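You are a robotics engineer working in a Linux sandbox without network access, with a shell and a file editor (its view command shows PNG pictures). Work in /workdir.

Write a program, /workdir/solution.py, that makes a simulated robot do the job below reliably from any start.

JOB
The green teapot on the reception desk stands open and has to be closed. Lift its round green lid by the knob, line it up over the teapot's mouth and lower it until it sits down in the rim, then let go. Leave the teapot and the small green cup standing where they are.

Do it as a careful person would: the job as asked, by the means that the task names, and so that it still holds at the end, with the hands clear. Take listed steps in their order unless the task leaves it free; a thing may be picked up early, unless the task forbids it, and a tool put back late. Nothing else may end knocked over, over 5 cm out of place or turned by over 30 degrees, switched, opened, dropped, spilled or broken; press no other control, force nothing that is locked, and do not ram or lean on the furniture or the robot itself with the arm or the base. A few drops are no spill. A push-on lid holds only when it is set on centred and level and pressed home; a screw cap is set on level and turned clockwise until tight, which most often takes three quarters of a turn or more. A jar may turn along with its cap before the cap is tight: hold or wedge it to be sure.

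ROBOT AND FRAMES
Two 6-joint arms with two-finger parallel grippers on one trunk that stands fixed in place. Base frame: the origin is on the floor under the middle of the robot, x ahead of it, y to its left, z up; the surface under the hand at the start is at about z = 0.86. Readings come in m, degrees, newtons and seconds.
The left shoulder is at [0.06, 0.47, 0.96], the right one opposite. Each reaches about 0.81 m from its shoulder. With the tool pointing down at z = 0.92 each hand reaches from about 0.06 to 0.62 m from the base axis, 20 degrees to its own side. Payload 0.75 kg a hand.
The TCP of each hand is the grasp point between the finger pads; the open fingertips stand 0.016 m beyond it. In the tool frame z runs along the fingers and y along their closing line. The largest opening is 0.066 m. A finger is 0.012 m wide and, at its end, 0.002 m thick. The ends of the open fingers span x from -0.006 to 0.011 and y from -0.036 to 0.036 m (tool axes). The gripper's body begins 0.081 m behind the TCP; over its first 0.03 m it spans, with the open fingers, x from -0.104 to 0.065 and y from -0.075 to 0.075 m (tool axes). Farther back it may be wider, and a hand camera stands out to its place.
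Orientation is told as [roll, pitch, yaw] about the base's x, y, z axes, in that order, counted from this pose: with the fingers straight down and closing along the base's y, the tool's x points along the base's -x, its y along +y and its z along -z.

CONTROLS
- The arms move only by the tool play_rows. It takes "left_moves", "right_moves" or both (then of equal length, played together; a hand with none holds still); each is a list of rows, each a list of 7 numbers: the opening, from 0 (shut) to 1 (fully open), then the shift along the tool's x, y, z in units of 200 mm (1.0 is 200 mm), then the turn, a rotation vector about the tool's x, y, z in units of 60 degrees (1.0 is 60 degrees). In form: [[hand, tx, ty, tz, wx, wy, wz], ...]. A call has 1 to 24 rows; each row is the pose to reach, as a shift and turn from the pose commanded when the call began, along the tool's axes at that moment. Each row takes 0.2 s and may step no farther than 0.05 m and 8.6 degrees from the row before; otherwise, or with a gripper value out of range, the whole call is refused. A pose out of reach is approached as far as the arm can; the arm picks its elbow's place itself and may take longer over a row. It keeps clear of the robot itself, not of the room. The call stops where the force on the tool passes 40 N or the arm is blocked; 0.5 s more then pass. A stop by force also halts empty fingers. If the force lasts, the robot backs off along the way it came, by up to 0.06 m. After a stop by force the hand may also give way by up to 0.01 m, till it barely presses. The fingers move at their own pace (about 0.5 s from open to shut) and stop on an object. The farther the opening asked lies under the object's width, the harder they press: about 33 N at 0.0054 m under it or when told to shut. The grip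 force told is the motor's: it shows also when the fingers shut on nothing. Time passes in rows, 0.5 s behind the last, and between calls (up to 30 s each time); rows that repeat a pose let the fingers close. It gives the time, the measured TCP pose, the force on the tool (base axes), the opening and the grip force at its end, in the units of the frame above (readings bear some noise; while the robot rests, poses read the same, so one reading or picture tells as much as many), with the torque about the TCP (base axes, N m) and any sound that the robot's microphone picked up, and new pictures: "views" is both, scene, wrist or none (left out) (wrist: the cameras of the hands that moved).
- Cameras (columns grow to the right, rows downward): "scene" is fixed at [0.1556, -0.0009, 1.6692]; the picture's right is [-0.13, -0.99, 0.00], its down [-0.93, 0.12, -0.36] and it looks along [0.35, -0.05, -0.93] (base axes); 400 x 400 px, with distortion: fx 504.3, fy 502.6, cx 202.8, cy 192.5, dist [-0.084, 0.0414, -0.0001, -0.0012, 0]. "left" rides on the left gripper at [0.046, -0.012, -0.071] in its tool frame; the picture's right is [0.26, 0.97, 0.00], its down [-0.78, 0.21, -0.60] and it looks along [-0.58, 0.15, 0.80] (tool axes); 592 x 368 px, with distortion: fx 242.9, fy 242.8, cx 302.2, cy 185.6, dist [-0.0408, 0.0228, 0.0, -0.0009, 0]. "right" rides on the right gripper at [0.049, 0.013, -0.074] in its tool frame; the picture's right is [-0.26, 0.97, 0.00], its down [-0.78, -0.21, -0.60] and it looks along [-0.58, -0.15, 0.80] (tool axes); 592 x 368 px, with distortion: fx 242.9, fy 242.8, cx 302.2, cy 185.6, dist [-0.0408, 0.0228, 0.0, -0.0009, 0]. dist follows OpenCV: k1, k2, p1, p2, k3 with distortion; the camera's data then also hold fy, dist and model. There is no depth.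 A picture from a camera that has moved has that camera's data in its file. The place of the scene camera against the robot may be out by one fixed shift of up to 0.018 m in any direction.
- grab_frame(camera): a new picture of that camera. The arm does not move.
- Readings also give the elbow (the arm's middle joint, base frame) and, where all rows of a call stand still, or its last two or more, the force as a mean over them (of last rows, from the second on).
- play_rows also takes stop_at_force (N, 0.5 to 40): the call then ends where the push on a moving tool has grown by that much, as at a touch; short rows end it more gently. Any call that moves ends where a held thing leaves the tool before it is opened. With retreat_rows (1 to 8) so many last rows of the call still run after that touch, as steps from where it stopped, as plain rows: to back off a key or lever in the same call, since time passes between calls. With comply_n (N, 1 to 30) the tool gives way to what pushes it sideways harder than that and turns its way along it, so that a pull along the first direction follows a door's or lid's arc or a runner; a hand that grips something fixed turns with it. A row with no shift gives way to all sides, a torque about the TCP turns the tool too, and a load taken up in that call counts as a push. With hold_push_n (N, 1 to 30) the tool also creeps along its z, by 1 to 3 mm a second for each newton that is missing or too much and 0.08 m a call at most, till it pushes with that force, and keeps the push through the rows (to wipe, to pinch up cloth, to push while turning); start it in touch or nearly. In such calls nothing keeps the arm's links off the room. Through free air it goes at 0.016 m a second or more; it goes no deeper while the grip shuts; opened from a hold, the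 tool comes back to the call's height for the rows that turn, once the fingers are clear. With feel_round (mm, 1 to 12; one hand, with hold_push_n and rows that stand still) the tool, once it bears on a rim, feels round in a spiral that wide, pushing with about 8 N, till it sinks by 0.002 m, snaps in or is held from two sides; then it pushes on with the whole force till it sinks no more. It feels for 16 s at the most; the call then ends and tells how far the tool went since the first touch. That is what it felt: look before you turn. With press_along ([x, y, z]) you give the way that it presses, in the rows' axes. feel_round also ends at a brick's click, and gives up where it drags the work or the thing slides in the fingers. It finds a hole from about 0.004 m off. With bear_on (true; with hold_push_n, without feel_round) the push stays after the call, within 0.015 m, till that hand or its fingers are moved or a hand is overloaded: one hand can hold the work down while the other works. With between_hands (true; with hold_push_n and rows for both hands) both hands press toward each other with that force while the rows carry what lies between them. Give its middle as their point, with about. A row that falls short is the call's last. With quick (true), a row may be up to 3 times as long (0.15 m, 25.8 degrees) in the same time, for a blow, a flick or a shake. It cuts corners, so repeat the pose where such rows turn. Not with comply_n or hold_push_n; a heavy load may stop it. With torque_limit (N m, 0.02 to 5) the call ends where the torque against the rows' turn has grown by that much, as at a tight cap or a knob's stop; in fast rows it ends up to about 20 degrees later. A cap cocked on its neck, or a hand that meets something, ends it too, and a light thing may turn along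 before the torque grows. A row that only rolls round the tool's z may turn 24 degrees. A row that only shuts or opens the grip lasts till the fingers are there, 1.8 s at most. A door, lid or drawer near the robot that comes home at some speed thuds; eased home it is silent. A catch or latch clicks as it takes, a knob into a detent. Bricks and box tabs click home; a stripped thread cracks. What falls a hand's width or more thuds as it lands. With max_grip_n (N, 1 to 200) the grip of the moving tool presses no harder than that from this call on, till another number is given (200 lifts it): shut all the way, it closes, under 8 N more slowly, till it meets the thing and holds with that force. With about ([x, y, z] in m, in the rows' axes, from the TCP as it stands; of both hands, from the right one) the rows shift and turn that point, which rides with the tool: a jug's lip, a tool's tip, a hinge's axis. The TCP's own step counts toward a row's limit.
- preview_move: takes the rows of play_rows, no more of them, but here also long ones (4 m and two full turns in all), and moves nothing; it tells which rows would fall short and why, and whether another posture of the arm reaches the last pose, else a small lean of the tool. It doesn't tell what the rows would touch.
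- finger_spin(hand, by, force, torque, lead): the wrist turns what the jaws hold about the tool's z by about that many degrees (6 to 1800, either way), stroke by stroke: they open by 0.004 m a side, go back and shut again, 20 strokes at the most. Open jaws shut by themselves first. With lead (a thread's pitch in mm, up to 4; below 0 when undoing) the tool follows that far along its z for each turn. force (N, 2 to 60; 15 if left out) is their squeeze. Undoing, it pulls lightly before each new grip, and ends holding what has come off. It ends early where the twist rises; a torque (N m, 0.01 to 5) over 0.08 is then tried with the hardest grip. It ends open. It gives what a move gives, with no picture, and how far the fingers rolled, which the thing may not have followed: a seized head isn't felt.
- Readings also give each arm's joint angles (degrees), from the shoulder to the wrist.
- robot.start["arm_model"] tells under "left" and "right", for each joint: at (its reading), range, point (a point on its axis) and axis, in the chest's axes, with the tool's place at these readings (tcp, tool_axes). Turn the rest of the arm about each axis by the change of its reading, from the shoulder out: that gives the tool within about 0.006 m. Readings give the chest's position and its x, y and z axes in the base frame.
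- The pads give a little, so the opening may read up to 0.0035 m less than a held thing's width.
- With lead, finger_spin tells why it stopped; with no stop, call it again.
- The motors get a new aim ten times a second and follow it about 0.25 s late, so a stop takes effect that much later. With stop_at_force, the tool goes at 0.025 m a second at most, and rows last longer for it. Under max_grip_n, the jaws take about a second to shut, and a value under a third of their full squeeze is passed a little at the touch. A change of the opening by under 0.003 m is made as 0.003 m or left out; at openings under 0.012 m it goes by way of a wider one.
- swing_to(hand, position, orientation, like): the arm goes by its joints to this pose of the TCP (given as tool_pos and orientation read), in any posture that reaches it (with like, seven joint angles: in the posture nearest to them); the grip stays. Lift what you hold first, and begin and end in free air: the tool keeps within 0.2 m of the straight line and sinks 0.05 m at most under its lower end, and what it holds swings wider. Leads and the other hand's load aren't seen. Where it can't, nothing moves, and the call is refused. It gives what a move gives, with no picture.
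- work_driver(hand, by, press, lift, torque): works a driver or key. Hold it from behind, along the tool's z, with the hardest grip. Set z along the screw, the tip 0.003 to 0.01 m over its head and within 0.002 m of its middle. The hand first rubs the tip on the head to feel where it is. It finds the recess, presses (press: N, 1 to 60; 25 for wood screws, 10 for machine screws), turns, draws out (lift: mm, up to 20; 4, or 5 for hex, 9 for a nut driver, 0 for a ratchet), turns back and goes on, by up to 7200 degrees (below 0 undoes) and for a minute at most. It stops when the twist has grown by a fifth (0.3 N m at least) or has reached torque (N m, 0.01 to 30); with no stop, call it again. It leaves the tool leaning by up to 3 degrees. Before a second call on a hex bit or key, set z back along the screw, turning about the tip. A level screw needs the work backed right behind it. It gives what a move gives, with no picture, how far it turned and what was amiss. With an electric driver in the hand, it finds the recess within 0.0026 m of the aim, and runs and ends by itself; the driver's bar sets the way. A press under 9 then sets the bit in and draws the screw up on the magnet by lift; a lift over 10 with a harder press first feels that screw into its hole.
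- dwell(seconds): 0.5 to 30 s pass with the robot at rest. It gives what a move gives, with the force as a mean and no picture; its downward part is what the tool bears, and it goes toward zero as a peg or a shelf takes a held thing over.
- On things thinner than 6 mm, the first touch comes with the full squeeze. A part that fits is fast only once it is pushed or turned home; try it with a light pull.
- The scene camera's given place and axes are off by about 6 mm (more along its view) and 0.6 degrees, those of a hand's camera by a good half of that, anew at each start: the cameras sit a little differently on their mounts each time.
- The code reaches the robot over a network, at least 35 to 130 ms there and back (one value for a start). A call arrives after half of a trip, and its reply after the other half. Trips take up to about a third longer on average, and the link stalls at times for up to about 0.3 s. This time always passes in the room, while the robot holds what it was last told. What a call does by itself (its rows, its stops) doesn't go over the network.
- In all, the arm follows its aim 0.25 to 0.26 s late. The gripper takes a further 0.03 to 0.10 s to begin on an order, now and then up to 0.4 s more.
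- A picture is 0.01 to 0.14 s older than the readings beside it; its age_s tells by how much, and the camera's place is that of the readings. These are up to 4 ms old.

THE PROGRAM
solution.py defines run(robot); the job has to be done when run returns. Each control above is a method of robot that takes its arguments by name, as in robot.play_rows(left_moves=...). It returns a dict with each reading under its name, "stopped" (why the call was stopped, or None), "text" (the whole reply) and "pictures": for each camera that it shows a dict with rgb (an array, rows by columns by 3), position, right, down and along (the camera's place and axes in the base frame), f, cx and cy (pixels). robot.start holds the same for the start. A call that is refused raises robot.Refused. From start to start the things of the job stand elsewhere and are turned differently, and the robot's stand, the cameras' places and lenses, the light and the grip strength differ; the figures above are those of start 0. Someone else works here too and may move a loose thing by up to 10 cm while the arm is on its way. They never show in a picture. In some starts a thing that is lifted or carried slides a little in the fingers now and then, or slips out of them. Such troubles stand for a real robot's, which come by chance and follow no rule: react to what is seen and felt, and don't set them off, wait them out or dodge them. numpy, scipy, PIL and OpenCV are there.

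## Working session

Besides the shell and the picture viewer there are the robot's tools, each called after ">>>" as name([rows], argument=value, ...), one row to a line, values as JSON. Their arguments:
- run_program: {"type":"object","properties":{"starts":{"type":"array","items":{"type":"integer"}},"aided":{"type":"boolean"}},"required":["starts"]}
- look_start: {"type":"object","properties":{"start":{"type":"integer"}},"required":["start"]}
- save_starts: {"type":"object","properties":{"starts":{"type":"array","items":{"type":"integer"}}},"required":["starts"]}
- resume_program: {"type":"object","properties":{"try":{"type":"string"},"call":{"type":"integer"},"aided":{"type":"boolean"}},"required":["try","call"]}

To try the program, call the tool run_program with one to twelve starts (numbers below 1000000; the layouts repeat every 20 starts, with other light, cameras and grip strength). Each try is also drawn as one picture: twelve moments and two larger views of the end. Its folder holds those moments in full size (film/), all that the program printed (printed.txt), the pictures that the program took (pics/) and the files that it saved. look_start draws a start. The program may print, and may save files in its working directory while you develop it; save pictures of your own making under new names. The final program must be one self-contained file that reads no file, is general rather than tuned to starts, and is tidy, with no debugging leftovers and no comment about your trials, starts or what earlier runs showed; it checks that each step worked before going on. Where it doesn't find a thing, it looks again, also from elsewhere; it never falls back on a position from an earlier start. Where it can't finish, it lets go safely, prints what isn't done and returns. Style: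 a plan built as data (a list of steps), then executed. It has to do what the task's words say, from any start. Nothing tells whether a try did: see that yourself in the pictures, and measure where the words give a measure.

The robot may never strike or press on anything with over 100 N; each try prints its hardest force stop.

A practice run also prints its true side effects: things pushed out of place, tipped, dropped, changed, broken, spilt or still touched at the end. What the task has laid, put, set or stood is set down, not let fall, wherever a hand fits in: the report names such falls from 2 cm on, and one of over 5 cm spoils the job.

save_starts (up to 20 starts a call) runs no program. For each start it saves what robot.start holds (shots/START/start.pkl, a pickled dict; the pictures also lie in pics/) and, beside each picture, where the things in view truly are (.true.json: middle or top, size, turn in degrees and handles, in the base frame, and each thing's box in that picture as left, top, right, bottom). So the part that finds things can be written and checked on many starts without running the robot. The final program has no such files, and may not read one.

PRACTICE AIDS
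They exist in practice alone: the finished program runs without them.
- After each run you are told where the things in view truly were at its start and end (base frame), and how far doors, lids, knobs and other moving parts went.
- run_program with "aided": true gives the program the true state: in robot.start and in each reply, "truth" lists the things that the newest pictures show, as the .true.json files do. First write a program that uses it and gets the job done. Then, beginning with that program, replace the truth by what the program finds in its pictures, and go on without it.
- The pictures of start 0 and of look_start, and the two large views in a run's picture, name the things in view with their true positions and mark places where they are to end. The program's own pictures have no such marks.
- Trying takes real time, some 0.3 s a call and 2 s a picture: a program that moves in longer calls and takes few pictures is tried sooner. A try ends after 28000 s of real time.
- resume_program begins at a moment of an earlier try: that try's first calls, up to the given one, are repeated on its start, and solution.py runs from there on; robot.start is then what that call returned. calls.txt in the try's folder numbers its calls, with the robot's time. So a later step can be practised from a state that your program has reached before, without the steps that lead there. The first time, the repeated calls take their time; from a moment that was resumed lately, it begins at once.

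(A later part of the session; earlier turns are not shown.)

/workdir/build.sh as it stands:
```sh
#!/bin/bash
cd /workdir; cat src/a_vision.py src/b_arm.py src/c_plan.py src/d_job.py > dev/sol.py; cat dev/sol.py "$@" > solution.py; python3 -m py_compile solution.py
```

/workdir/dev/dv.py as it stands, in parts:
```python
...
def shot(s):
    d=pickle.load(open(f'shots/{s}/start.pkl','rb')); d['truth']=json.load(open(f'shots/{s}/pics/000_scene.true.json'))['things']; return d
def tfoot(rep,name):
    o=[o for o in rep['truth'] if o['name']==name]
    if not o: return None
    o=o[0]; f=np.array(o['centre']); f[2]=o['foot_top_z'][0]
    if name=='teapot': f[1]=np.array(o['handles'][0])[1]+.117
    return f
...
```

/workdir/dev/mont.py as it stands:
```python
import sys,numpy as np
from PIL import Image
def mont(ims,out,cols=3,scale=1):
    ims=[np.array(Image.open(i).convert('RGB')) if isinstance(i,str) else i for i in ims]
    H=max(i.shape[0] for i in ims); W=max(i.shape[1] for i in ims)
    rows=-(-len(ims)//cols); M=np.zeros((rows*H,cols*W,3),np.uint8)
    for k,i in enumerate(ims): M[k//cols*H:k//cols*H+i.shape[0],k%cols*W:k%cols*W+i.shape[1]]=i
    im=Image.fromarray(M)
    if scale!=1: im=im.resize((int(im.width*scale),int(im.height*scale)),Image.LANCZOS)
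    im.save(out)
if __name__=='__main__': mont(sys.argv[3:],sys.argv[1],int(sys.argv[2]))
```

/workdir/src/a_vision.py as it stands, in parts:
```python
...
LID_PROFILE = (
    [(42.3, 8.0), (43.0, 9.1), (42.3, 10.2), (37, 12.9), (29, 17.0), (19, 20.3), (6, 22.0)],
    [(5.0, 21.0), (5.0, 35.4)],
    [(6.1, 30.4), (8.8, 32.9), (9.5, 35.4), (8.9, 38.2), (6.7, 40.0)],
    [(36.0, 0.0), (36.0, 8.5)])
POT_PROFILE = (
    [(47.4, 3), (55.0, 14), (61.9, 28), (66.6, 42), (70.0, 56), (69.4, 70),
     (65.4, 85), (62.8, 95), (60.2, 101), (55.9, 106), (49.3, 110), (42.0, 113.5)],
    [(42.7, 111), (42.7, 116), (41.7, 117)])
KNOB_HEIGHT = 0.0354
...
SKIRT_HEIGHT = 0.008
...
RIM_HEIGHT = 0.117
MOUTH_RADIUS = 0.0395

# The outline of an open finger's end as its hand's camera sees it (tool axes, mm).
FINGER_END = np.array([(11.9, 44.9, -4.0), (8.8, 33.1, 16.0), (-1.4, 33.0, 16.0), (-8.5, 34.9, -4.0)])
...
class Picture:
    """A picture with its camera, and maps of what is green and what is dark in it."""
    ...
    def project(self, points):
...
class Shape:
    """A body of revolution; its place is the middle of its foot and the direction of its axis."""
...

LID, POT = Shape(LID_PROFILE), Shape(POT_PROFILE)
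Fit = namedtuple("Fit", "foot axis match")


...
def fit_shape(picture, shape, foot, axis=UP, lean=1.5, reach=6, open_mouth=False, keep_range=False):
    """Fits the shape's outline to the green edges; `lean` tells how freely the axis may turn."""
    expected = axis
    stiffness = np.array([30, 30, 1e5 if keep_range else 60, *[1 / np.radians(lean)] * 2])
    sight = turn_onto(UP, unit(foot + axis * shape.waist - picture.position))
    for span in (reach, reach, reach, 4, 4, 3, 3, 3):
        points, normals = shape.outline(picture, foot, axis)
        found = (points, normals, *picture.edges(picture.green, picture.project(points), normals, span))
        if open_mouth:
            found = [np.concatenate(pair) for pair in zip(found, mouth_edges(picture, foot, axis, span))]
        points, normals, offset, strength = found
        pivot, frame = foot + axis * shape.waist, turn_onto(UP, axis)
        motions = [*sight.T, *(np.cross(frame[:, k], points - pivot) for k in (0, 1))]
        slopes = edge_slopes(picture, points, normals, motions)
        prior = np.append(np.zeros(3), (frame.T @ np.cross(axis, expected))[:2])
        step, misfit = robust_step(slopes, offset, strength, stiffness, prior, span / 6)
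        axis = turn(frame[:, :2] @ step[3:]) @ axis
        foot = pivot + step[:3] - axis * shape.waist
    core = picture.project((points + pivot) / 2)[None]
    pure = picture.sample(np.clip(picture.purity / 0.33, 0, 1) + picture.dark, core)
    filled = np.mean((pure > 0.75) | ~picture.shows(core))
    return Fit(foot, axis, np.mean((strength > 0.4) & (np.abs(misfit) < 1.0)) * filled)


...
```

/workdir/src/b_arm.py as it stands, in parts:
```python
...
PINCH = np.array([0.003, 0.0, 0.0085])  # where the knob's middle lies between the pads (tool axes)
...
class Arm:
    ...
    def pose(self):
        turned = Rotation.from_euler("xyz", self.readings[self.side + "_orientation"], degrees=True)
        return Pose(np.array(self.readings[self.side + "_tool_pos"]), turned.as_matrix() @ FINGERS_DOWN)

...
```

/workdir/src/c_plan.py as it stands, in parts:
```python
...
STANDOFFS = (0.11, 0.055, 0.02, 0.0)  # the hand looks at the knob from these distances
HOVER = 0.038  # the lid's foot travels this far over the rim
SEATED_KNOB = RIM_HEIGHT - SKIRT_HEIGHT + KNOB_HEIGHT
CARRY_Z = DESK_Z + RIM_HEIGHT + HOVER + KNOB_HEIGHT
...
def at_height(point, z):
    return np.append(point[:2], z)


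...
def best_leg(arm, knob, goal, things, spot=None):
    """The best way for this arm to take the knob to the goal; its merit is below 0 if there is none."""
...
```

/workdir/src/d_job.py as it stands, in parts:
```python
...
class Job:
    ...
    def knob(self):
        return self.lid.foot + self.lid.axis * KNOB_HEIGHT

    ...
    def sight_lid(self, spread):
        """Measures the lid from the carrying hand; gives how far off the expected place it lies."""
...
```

```bash
cd /workdir && cat src/d_job.py dev/spy.py dev/dv.py dev/t8.py
```

```text
# ---------------------------------------------------------------- the job

class Job:
    """What is known of the desk, and the steps; each raises Trouble if it did not work."""

    def __init__(self, robot):
        self.robot = robot
        readings = dict(robot.start)
        self.arms = [Arm(robot, side, readings) for side in ("left", "right")]
        self.camera_at, self.mount_error = {}, {}
        for arm in self.arms:
            picture = Picture(robot.start["pictures"][arm.side])
            self.camera_at[arm] = (picture.position - arm.pose.position) @ arm.pose.axes
            self.mount_error[arm] = camera_mount_error(picture, *arm.pose)
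        self.scene_shift = np.zeros(3)  # from the scene camera's frame to that of the arms
        self.pot = self.lid = self.things = self.spots = None
        self.leg = self.picked_at = None
        self.seen_pot = self.seen_lid = self.seen_at = None  # the watcher's view, and the hand's pose then
        self.holding = self.closed = False

    @property
    def knob(self):
        return self.lid.foot + self.lid.axis * KNOB_HEIGHT

    @property
    def seat(self):
        return self.pot + UP * SEATED_KNOB

    @property
    def carrier(self):
        return self.leg.arm

    @property
    def watcher(self):
        return self.other(self.carrier)

    def other(self, arm):
        return self.arms[1 - self.arms.index(arm)]

    # ------------------------------------------------------------ looking

    def scene(self):
        return Picture(self.robot.grab_frame(camera="scene")["pictures"]["scene"], self.scene_shift)

    def view(self, arm):
        data = self.robot.grab_frame(camera=arm.side)["pictures"][arm.side]
        if self.mount_error[arm] is None and arm.opening == 1.0:
            self.mount_error[arm] = camera_mount_error(Picture(data), *arm.pose)
        error = self.mount_error[arm]
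        return Picture(data, 0.0 if error is None else arm.pose.axes @ error)

    def desk_views(self):
        """Pictures of the desk: from the scene camera, then from each hand, turned this way and that."""
        yield self.scene()
        yield self.scene()
        for arm in reversed(self.arms):
            for heading in (30, 55, 5, 80, -20):
                arm.move(Pose(arm.rest.position, tool_axes(heading * arm.inward, 12)))
                yield self.view(arm)
            arm.move(arm.rest)

    def face_pot(self, arm):
        """Puts the hand's camera where it sees the mouth from the side and a little from above."""
        rim, other = self.pot + UP * RIM_HEIGHT, self.other(arm).pose
        swept = np.vstack([hand_balls(shifted(other, UP * dz)) for dz in (0.0, -0.025, -0.05)])
        options = []
        for distance, swing, tilt in product((0.22, 0.24, 0.26, 0.30), range(-30, 31, 10), (28, 35)):
            heading = arm.heading_to(rim) + swing
            axes = tool_axes(heading + 6 * arm.inward, tilt)
            pose = Pose(rim - distance * tool_axes(heading, 71)[:, 2] - axes @ self.camera_at[arm], axes)
            room = min(clearance(pose, self.things) + 0.01, clearance(pose, swept, np.tile(HAND_BALLS[:, 3], 3)))
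            merit = min(arm.ease(pose) / 15, room / 0.045, 1.0)
            options.append((merit - 2 * distance - 0.001 * (abs(swing) + tilt), merit, pose))
        _, merit, pose = max(options, key=lambda option: option[0])
        if merit < 0.4:
            raise Trouble(f"the {arm.side} hand has no room to look at the pot")
        arm.move(pose, within=0.008)

    def lid_over_rim(self, lid, pot):
        """From the middle of the rim to that of the lid's brim, in level axes."""
        apart = lid.foot + lid.axis * SKIRT_HEIGHT - pot.foot - pot.axis * RIM_HEIGHT
        return turn_onto(pot.axis, UP) @ apart

    def lid_on_pot(self, arm):
        """Looks at the pot from this hand: the lid that lies on it (or None), and whether it sits in the rim."""
        picture = self.view(arm)
        whole = find_near(picture, CLOSED_POT, self.pot, spread=0.04, lean=0.6)
        lid = find_near(picture, LID, whole.foot + whole.axis * (RIM_HEIGHT - SKIRT_HEIGHT), whole.axis,
                        spread=0.02, zoom=0.0, lean=0.6, keep_range=True)
        knob = picture.project(lid.foot + lid.axis * KNOB_HEIGHT).reshape(1, 1, 2)
        if whole.match < 0.2 or lid.match < 0.2 or picture.sample(picture.green, knob).item() < 0.5:
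            return None, False
        off = self.lid_over_rim(lid, whole)
        axis = turn_onto(whole.axis, UP) @ lid.axis
        across = unit(np.cross(UP, lid.foot - picture.position))
        seated = abs(off @ across) < 0.0052 and abs(off[2]) < 0.0025 and abs(axis @ across) < np.radians(3.5)
        return Fit(self.pot + UP * RIM_HEIGHT + off - axis * SKIRT_HEIGHT, axis, lid.match), seated

    # ------------------------------------------------------------ steps: survey

    def clear_hands(self):
        for arm in self.arms:
            if np.linalg.norm(arm.pose.position - arm.rest.position) > 0.03:
                if arm.pose.position[2] < CARRY_Z - 0.01:
                    risen = Pose(at_height(arm.pose.position, CARRY_Z), arm.pose.axes)
                    if arm.ease(risen) > 0:
                        arm.move(risen)
                arm.move(arm.rest)

    def find_pot(self):
        for picture in self.desk_views():
            fit = max((find_on_desk(picture, POT, open_mouth=state) for state in (True, False)),
                      key=lambda found: found.match)
            if fit.match > 0.35:
                self.pot = standing(picture, POT, fit)
                return
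        raise Trouble("the teapot is not to be seen")

    def find_lid(self):
        for count, picture in enumerate(self.desk_views()):
            fit = find_on_desk(picture, LID)
            if fit.match > 0.5:
                self.lid = Fit(standing(picture, LID, fit), UP, fit.match)
                return
            if count == 1 and self.find_lid_on_pot():
                return
        raise Trouble("the lid is not to be seen with its knob up")

    def find_lid_on_pot(self):
        self.things, _ = map_desk(self.scene(), self.pot, self.pot)
        sightings = []
        for arm in self.arms:
            self.face_pot(arm)
            sightings.append(self.lid_on_pot(arm))
            self.clear_hands()
        self.closed = all(seated for _, seated in sightings)
        lids = [lid for lid, _ in sightings if lid]
        if lids:
            self.lid = max(lids, key=lambda lid: lid.match)
        return bool(lids)

    def choose_way(self):
        self.things, self.spots = map_desk(self.scene(), self.pot, self.lid.foot)
        self.leg = choose_leg(self.arms, self.knob, self.seat, self.things, self.spots)

    # ------------------------------------------------------------ steps: taking the lid

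    def sight_lid(self, spread):
        """Measures the lid from the carrying hand; gives how far off the expected place it lies."""
        fit = find_near(self.view(self.carrier), LID, self.lid.foot, self.lid.axis, spread, zoom=4 * spread)
        moved = fit.foot - self.lid.foot
        if fit.match < 0.33 or np.linalg.norm(moved) > 1.3 * spread:
            raise Trouble("the lid is not where it was")
        self.lid = fit
        return moved

    def grip_axes(self):
        axes = tool_axes(self.leg.pick_heading, self.leg.tilt)
        square = turn_onto(UP, self.lid.axis) @ axes
        return square if self.carrier.ease(pinching(self.knob, square)) > 8 else axes

    def look_at_lid(self):
        pose = pinching(self.knob, self.grip_axes(), STANDOFFS[0])
        self.carrier.move(Pose(at_height(pose.position, max(CARRY_Z, pose.position[2])), pose.axes))
        self.carrier.move(pose, pace=0.02, within=0.008)
        shift = self.sight_lid(0.035) * [1, 1, 0]
        if np.linalg.norm(self.scene_shift + shift) < 0.04:
            self.scene_shift, self.pot, self.things = [v + shift for v in (self.scene_shift, self.pot, self.things)]
            spot = None if self.leg.spot is None else self.leg.spot + shift
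            goal = self.seat if spot is None else spot + UP * KNOB_HEIGHT
            knob = at_height(self.knob, pose.position[2] + (pose.axes @ PINCH)[2] + STANDOFFS[0] * (pose.axes[2, 2] - 0.2))
            self.leg = best_leg(self.carrier, knob, goal, self.things, spot)
            if self.leg.merit <= 0:
                raise Trouble("seen from near, this arm has no clear way")

    def reach_knob(self):
        arm = self.carrier
        for standoff, spread in zip(STANDOFFS[1:-1], (0.02, 0.012)):
            axes = self.grip_axes()
            arm.move(pinching(self.knob, axes, standoff), pace=0.015, within=0.004)
            self.sight_lid(spread)
        for _ in range(6):
            arm.move(pinching(self.knob, axes), pace=0.006)
            self.sight_lid(0.01)
            off = (self.knob - arm.pose.position) @ arm.pose.axes - PINCH
            if np.all(np.abs(off) < (0.0016, 0.0025, 0.002)):
                return
        if np.abs(off).max() > 0.0035:
            raise Trouble("the fingers did not come round the knob")

    def check_hold(self):
        self.holding = 0.008 < self.carrier.width < KNOB_WIDTH + 0.004
        if not self.holding:
            raise Trouble("the knob is not in the fingers")

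    def held_lid(self):
        """The lid as the carrying hand's camera sees it in the fingers."""
        self.check_hold()
        pose = self.carrier.pose
        axis = pose.axes @ self.picked_at.axes.T @ self.lid.axis
        return find_near(self.view(self.carrier), LID, pose.position + pose.axes @ PINCH - axis * KNOB_HEIGHT,
                         axis, spread=0.008, zoom=0.04, lean=4.0, reach=10)

    def grip_knob(self):
        self.carrier.grip(0.0)
        self.picked_at = self.carrier.pose
        self.check_hold()

    def lift_lid(self):
        arm = self.carrier
        arm.move(shifted(arm.pose, UP * 0.018), pace=0.008)
        lid = self.held_lid()
        off = (lid.foot + lid.axis * KNOB_HEIGHT - arm.pose.position) @ arm.pose.axes - PINCH
        if lid.match < 0.25 or np.linalg.norm(off) > 0.005 or angle_between(lid.axis, self.lid.axis) > 8:
            raise Trouble("the lid hangs badly in the fingers")
        arm.move(pinching(at_height(self.knob, CARRY_Z), tool_axes(self.leg.pick_heading, self.leg.tilt)),
                 pace=0.02, within=0.008)
        self.check_hold()

    def carry_lid(self):
        goal = self.pot if self.leg.spot is None else self.leg.spot
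        self.carrier.move(pinching(at_height(goal, CARRY_Z), tool_axes(self.leg.drop_heading, self.leg.tilt)),
                          pace=0.02, within=0.005)
        self.check_hold()

    # ------------------------------------------------------------ steps: closing the pot

    def watch_mouth(self):
        for _ in range(2):
            self.face_pot(self.watcher)
            picture = self.view(self.watcher)
            self.seen_pot = find_near(picture, POT, self.pot, spread=0.04, open_mouth=True)
            if self.seen_pot.match > 0.35:
                return
            self.watcher.move(self.watcher.rest)
            picture = self.scene()
            fit = find_on_desk(picture, POT, open_mouth=True)
            if fit.match > 0.3:
                self.pot = standing(picture, POT, fit)
                self.carry_lid()
        raise Trouble("the teapot's mouth is not to be seen")

    def steer_lid(self, shift, levelling=np.zeros(3), pace=0.008, within=None):
        """Shifts the held lid, and turns it about its brim's middle as far as the arm can."""
        arm = self.carrier
        position, axes = arm.pose
        brim = position + axes @ PINCH - UP * (KNOB_HEIGHT - SKIRT_HEIGHT)
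        for share in (1.0, 0.6, 0.3, 0.0):
            turned = turn(share * levelling)
            target = Pose(brim + shift + turned @ (position - brim), turned @ axes)
            if arm.ease(target) > 2:
                break
        arm.move(target, pace, within)
        self.check_hold()

    def line_up(self):
        for count in range(8):
            picture, pose = self.view(self.watcher), self.carrier.pose
            pot = fit_shape(picture, POT, self.seen_pot.foot, self.seen_pot.axis, open_mouth=True)
            lid = find_near(picture, LID, pose.position + pose.axes @ PINCH - UP * KNOB_HEIGHT, pot.axis, lean=3.0)
            if lid.match < 0.3 or pot.match < 0.3:
                raise Trouble("lid and mouth are not to be seen together")
            self.seen_pot, self.seen_lid, self.seen_at = pot, lid, pose
            off = self.lid_over_rim(lid, pot) - UP * (HOVER + SKIRT_HEIGHT)
            lean, miss = angle_between(lid.axis, pot.axis), np.linalg.norm(off[:2])
            if miss < 0.004 and abs(off[2]) < 0.008 and lean < 1.5 + 0.7 * count:
                return
            self.steer_lid(-off, rotvec_of(turn_onto(lid.axis, pot.axis)), within=0.003)
        raise Trouble("the lid does not come level over the mouth")

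    def track_lid(self):
        """Where the held lid is over the rim: its range by the arm's readings, the rest by the watcher."""
        pose, then, lid = self.carrier.pose, self.seen_at, self.seen_lid
        travel = pose.position + pose.axes @ PINCH - then.position - then.axes @ PINCH
        axis = pose.axes @ then.axes.T @ lid.axis
        foot = lid.foot + (lid.axis - axis) * KNOB_HEIGHT + turn_onto(UP, self.seen_pot.axis) @ travel
        fit = fit_shape(self.view(self.watcher), LID, foot, axis, lean=0.3, keep_range=True)
        if fit.match < 0.15:
            raise Trouble("the lid was lost from sight on its way down")
        return self.lid_over_rim(fit, self.seen_pot)

    def sink(self, aim):
        """Lowers the lid at `aim` from the rim's middle; tells whether it came down into the rim."""
        off = self.lid_over_rim(self.seen_lid, self.seen_pot)
        for _ in range(4):
            self.steer_lid(aim + UP * (SKIRT_HEIGHT + 0.007) - off, pace=0.006)
            off = self.track_lid()
            if np.linalg.norm((off - aim)[:2]) < 0.0015:
                break
        stalls = 0
        while off[2] > 0.001 and stalls < 2:
            before, step = off[2], min(off[2] + 0.0005, 0.006)
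            self.steer_lid((aim - off) * [1, 1, 0] * (before > SKIRT_HEIGHT) - UP * step, pace=0.002)
            off = self.track_lid()
            stalls += before - off[2] < 0.3 * step
        return off[2] < 0.003

    def seat_lid(self):
        away = unit((self.seen_pot.foot - self.watcher.pose.position) * [1, 1, 0])
        for aside in (0.0, 0.0035, -0.0035):
            if self.sink(aside * away):
                return
            self.steer_lid(UP * HOVER)
            self.line_up()
        raise Trouble("the lid does not go down into the rim")

    def let_go(self):
        arm = self.carrier
        arm.grip(1.0)
        self.holding = False
        if arm.width < 0.05:
            raise Trouble("the fingers did not open")
        self.back_off()

    def back_off(self):
        arm = self.carrier
        for rise, back in ((0.015, 0.01), (0.03, 0.07)):
            target = shifted(arm.pose, UP * rise - back * arm.pose.axes[:, 2])
            if arm.ease(target) > 0:
                arm.move(target, pace=0.012)

    def check_closed(self):
        _, seated = self.lid_on_pot(self.watcher)
        self.watcher.move(self.watcher.rest)
        self.face_pot(self.carrier)
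        self.closed = self.lid_on_pot(self.carrier)[1] and seated
        if not self.closed:
            raise Trouble("the lid does not sit level in the rim")

    # ------------------------------------------------------------ steps: the lid back onto the desk

    def set_down(self):
        """Lowers the held lid until it sinks no more."""
        arm = self.carrier
        resting = self.picked_at.position[2]
        if arm.pose.position[2] > resting + 0.025:
            arm.move(Pose(at_height(arm.pose.position, resting + 0.018), arm.pose.axes), pace=0.015)
        stalls = 0
        while stalls < 2 and arm.pose.position[2] > resting - 0.025:
            before = arm.pose.position[2]
            arm.move(shifted(arm.pose, -UP * 0.004), pace=0.002)
            stalls = stalls + 1 if before - arm.pose.position[2] < 0.0018 else 0

    def take_back(self):
        """Takes the held lid back over the place where it was picked up."""
        arm = self.carrier
        if np.linalg.norm((arm.pose.position - self.picked_at.position)[:2]) > 0.02:
            for position, axes in (arm.pose, self.picked_at):
                arm.move(pinching(at_height(position + axes @ PINCH, CARRY_Z - 0.01), axes), pace=0.02)

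    def free_hand(self):
        """After a trouble: puts down what is held, and gets the open hand out of the way."""
        if self.leg is None:
            return
        if self.carrier.opening < 1.0:
            with suppress(Trouble):
                self.check_hold()
                self.take_back()
            with suppress(Trouble):
                self.check_hold()
                self.set_down()
            self.let_go()
        elif np.linalg.norm(self.carrier.pose.position - self.knob) < 0.08:
            self.back_off()


# ---------------------------------------------------------------- the plan

Step = namedtuple("Step", "name action")
ROUNDS = 8

SURVEY = [Step("clear the view", Job.clear_hands),
          Step("find the teapot", Job.find_pot),
          Step("find the lid", Job.find_lid)]
FETCH = [Step("choose the arm and its way", Job.choose_way),
         Step("look at the lid from near", Job.look_at_lid),
         Step("bring the fingers round the knob", Job.reach_knob),
         Step("grip the knob", Job.grip_knob),
         Step("lift the lid", Job.lift_lid),
         Step("carry the lid", Job.carry_lid)]
CLOSE = [Step("watch the mouth with the other hand", Job.watch_mouth),
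         Step("line the lid up over the mouth", Job.line_up),
         Step("lower the lid into the rim", Job.seat_lid),
         Step("let go", Job.let_go),
         Step("check that the lid sits in the rim", Job.check_closed),
         Step("take the hands away", Job.clear_hands)]
PASS_ON = [Step("set the lid down for the other hand", Job.set_down),
           Step("let go", Job.let_go)]
RECOVER = [Step("free the hand", Job.free_hand),
           Step("take the hands away", Job.clear_hands)]


def execute(job, steps):
    """Takes the steps in their order; tells whether all of them worked."""
    for step in steps:
        try:
            step.action(job)
        except Trouble as trouble:
            print(f"Could not {step.name}: {trouble}.")
            return False
    return True


def run(robot):
    job = Job(robot)
    for _ in range(ROUNDS):
        worked = execute(job, SURVEY)
        if worked and not job.closed:
            worked = execute(job, FETCH) and execute(job, CLOSE if job.leg.spot is None else PASS_ON)
        if not worked:
            execute(job, RECOVER)
        if job.closed:
            print("The lid sits in the teapot's rim.")
            return
    print("Not done: the lid is not seen to sit in the teapot's rim.")


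import pickle as _pk, time as _tm, traceback as _tb
class _Spy:
    def __init__(s,r): s.r=r; s.start=r.start; s.Refused=r.Refused; s.log=[('start',r.start)]; s.tag=''; s.ev=[]
    def __getattr__(s,n):
        def f(**k):
            rep=getattr(s.r,n)(**k); s.log.append((s.tag,dict(rep,args=k))); return rep
        return f
_run=run
def run(robot):
    spy=_Spy(robot); G=globals()
    def wrapstep(st):
        def f(job):
            spy.tag=st.action.__name__; spy.job=job
            if '_hook' in G: G['_hook'](job,spy.tag)
            try: st.action(job)
            except Trouble as t: spy.ev.append((len(spy.log)-1,spy.tag,'trouble',str(t))); raise
            if spy.tag in('choose_way','look_at_lid'): l=job.leg; spy.ev.append((len(spy.log)-1,spy.tag,'leg',(l.arm.side,l.tilt,round(l.pick_heading),round(l.drop_heading),round(float(l.merit),2),l.spot,np.round(job.scene_shift[:2]*1e3))))
        return Step(st.name,f)
    for n in('SURVEY','FETCH','CLOSE','PASS_ON','RECOVER'): G[n][:]=[wrapstep(s) for s in G[n]]
    fs=fit_shape
    def fit(p,sh,*a,**k):
        r=fs(p,sh,*a,**k); spy.ev.append((len(spy.log)-1,spy.tag,'fit',([n for n in G if G[n] is sh][0],tuple(r),p.position,a,k))); return r
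    G['fit_shape']=fit
    lr=Job.lid_over_rim
    def lor(s,l,p):
        r=lr(s,l,p); spy.ev.append((len(spy.log)-1,spy.tag,'off',(r,turn_onto(p.axis,UP)@l.axis,l.match,p.match))); return r
    Job.lid_over_rim=lor
    rw=Arm.rows
    def rows(s,aims): spy.ev.append((len(spy.log),spy.tag,'aims',(s.side,np.array(aims),s.slack_up,s.slack_down))); return rw(s,aims)
    Arm.rows=rows
    fo=Arm.follow
    def follow(s,path): spy.ev.append((len(spy.log),spy.tag,'path',np.array(path))); return fo(s,path)
    Arm.follow=follow
    try: _run(spy)
    finally: _pk.dump(spy.log,open('log.pkl','wb')); _pk.dump(spy.ev,open('ev.pkl','wb'))
import sys,pickle,json; sys.path[:0]=['dev','src']
import sol as V
from sol import *
from mont import mont
from base import tool_R
def shot(s):
    d=pickle.load(open(f'shots/{s}/start.pkl','rb')); d['truth']=json.load(open(f'shots/{s}/pics/000_scene.true.json'))['things']; return d
def tfoot(rep,name):
    o=[o for o in rep['truth'] if o['name']==name]
    if not o: return None
    o=o[0]; f=np.array(o['centre']); f[2]=o['foot_top_z'][0]
    if name=='teapot': f[1]=np.array(o['handles'][0])[1]+.117
    return f
def draw(data,pic,items,k=3,size=None,centre=None):
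    uv=np.vstack([pic.project(sh.outline(pic,f.foot,f.axis)[0]) for sh,f in items])
    c=(uv.min(0)+uv.max(0))/2 if centre is None else np.array(centre); size=size or (200,160)
    o=c-np.array(size)/2
    im=cv2.warpAffine(data['rgb'],np.array([[k,0,-k*o[0]],[0,k,-k*o[1]]]),(int(size[0]*k),int(size[1]*k)),flags=cv2.INTER_CUBIC)
    for q in uv: cv2.circle(im,tuple(np.round((q-o)*k).astype(int)),0,(255,0,255),-1)
    return im
from dv import *
import time
ims=[]
for s in range(20):
    d=shot(s); pic=Picture(d['pictures']['scene']); t=time.time()
    l=standing(pic,LID,find_on_desk(pic,LID)); pic.position+=tfoot(d,'teapot lid')-l
    l=standing(pic,LID,find_on_desk(pic,LID)); p=standing(pic,POT,find_on_desk(pic,POT,open_mouth=True))
    th,sp=map_desk(pic,p,l); arms=[Arm(None,h,d) for h in('left','right')]; t=time.time()
    out=[]
    for a in arms:
        g=best_leg(a,l+UP*KNOB_HEIGHT,p+UP*SEATED_KNOB,th); out.append('%s %.2f T%d %d %d'%(a.side,g.merit,g.tilt,g.pick_heading,g.drop_heading))
    print(s,l[:2].round(2),out,len(th),len(sp),'%.1fs'%(time.time()-t),[round(a.ease(a.rest)) for a in arms])
    im=d['pictures']['scene']['rgb'].copy()
    for q in pic.project(th*[1,1,0]+UP*.86): cv2.circle(im,tuple(q.round().astype(int)),1,(255,0,0),-1)
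    for q in pic.project(sp): cv2.circle(im,tuple(q.round().astype(int)),1,(0,0,255),-1)
    ims.append(im)
mont([ims[i] for i in(2,4,5,6,7,14,17,19)],'pics/z.png',4)
```

```bash
cd /workdir && python3 - <<'E'
import re
p='src/a_vision.py'; s=open(p).read()
s=s.replace("foot = pivot + step[:3] - axis * shape.waist","foot = pivot + sight @ step[:3] - axis * shape.waist")
s=s.replace('''LID, POT = Shape(LID_PROFILE), Shape(POT_PROFILE)
''','''LID, POT = Shape(LID_PROFILE), Shape(POT_PROFILE)
CLOSED_POT = Shape([*POT_PROFILE, *([(r, z + 1000 * SEATED_FOOT) for r, z in part] for part in LID_PROFILE[:3])])
''')
s=s.replace("MOUTH_RADIUS = 0.0395\n","MOUTH_RADIUS = 0.0395\nSEATED_FOOT = RIM_HEIGHT - SKIRT_HEIGHT\n")
open(p,'w').write(s)
p='src/c_plan.py'; s=open(p).read()
s=s.replace("SEATED_KNOB = RIM_HEIGHT - SKIRT_HEIGHT + KNOB_HEIGHT","SEATED_KNOB = SEATED_FOOT + KNOB_HEIGHT")
open(p,'w').write(s)
p='src/d_job.py'; s=open(p).read()
s=s.replace('''        shift = self.sight_lid(0.035) * [1, 1, 0]
''','''        knob_z = self.knob[2]
        shift = self.sight_lid(0.035) * [1, 1, 0]
''')
s=s.replace('''            knob = at_height(self.knob, pose.position[2] + (pose.axes @ PINCH)[2] + STANDOFFS[0] * (pose.axes[2, 2] - 0.2))
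            self.leg = best_leg(self.carrier, knob, goal, self.things, spot)
''','''            self.leg = best_leg(self.carrier, at_height(self.knob, knob_z), goal, self.things, spot)
''')
open(p,'w').write(s)
E
bash build.sh dev/spy.py && cat dev/t5.py && time python3 dev/t8.py
```

```text
from dv import *
import time
for s in range(40):
    d=shot(s); pic=Picture(d['pictures']['scene']); t=time.time()
    l=find_on_desk(pic,LID,lean=.5); p=find_on_desk(pic,POT,lean=.5,open_mouth=True)
    def lev(f,z): return pic.on_level(pic.project(f.foot+f.axis*z),DESK_Z+z)-UP*z
    el=lev(l,.009)-tfoot(d,'teapot lid'); ep=lev(p,.1)-tfoot(d,'teapot')
    print(s,'%.2f %.2f'%(l.match,p.match),np.round(el[:2]*1e3),np.round((ep-el)[:2]*1e3,1),'z %.0f %.0f'%((l.foot[2]-.86)*1e3,(p.foot[2]-.86)*1e3),'%.1fs'%(time.time()-t))
0 [ 0.44 -0.15] ['left -0.21 T60 -38 -12', 'right 0.25 T55 0 29'] 1321 15 0.1s [64, 64]
1 [ 0.39 -0.05] ['left 0.52 T50 -17 1', 'right -0.23 T60 0 57'] 1048 39 0.1s [64, 64]
2 [ 0.44 -0.1 ] ['left 0.24 T60 -26 0', 'right 0.02 T60 -15 41'] 964 31 0.1s [64, 64]
3 [ 0.44 -0.15] ['left -0.22 T60 -38 -3', 'right 0.26 T55 0 28'] 874 37 0.1s [64, 64]
4 [ 0.49 -0.15] ['left -0.30 T35 0 -39', 'right -0.00 T60 0 36'] 1036 29 0.1s [64, 64]
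5 [ 0.49 -0.15] ['left -0.29 T35 0 -39', 'right 0.01 T60 -23 36'] 733 64 0.1s [64, 64]
6 [0.44 0.  ] ['left 0.55 T45 -11 0', 'right -0.78 T60 0 36'] 774 36 0.1s [64, 64]
7 [ 0.49 -0.1 ] ['left -0.02 T60 -32 3', 'right -0.77 T60 0 28'] 887 76 0.1s [64, 64]
8 [ 0.39 -0.15] ['left 0.01 T55 -41 -6', 'right -0.01 T60 -25 12'] 1156 17 0.1s [64, 64]
9 [ 0.49 -0.15] ['left -0.33 T35 0 -39', 'right -0.00 T60 0 36'] 747 49 0.1s [64, 64]
10 [ 0.49 -0.2 ] ['left -0.03 T45 0 -42', 'right 0.26 T55 -7 23'] 815 58 0.1s [64, 64]
11 [ 0.39 -0.2 ] ['left -0.54 T60 -63 -9', 'right 0.05 T30 9 49'] 1213 6 0.1s [64, 64]
12 [ 0.39 -0.1 ] ['left 0.05 T40 -59 -12', 'right -0.04 T55 28 44'] 1261 8 0.1s [64, 64]
13 [ 0.39 -0.05] ['left 0.51 T50 -17 1', 'right -0.22 T60 0 56'] 1068 24 0.1s [64, 64]
14 [ 0.49 -0.2 ] ['left -0.11 T45 0 -43', 'right 0.28 T55 -7 23'] 821 39 0.1s [64, 64]
15 [ 0.44 -0.1 ] ['left 0.26 T60 -26 0', 'right 0.01 T60 -15 41'] 858 42 0.1s [64, 64]
16 [ 0.49 -0.15] ['left -0.33 T35 0 -40', 'right -0.01 T60 0 36'] 892 51 0.1s [64, 64]
17 [0.49 0.  ] ['left 0.46 T60 -7 11', 'right -0.78 T60 0 33'] 963 69 0.1s [64, 64]
18 [ 0.39 -0.05] ['left 0.23 T35 -67 -18', 'right -0.15 T60 0 57'] 1183 16 0.1s [64, 64]
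19 [ 0.39 -0.  ] ['left 0.61 T35 -14 -13', 'right -0.78 T60 0 39'] 797 50 0.1s [64, 64]
real	0m12.073s
user	0m11.555s
sys	0m0.937s
```

View /workdir/pics/z.png

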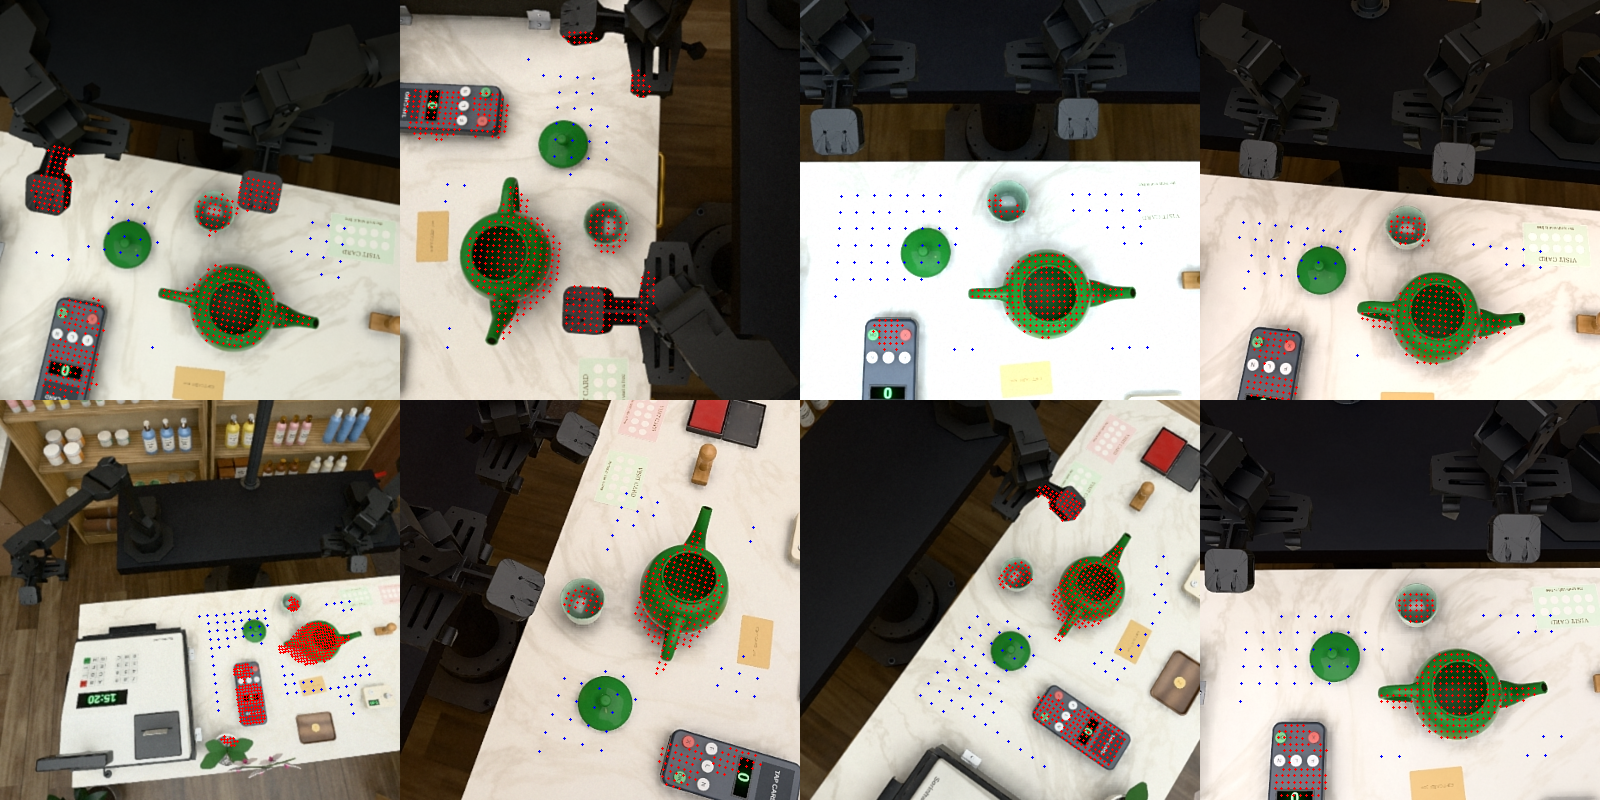

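```bash
cd /workdir && cat > dev/t9.py <<'E'
from dv import *
ims=[]
for s in (2,4,5,7,14,17,21,25,26,31,33,38):
    d=shot(s); pic=Picture(d['pictures']['scene'])
    light=pic.rgb.max(2); desk=np.median(pic.rgb[light>=np.percentile(light,80)],axis=0)
    rel=pic.rgb/desk
    pale=(rel.max(2)>.66)&(rel[...,1]<1.06*rel[...,0])
    c=pic.project(tfoot(d,'teapot lid')+[-.02,.1,0]).astype(int)
    im=d['pictures']['scene']['rgb']; m=im.copy(); m[~pale]=(255,0,0)
    M=np.array([[1.,0,100-c[0]],[0,1,100-c[1]]])
    ims+=[cv2.warpAffine(x,M,(200,200)) for x in(im,m)]
mont(ims,'pics/z.png',8)
E
python3 dev/t9.py && echo ok
```

```text
ok
```

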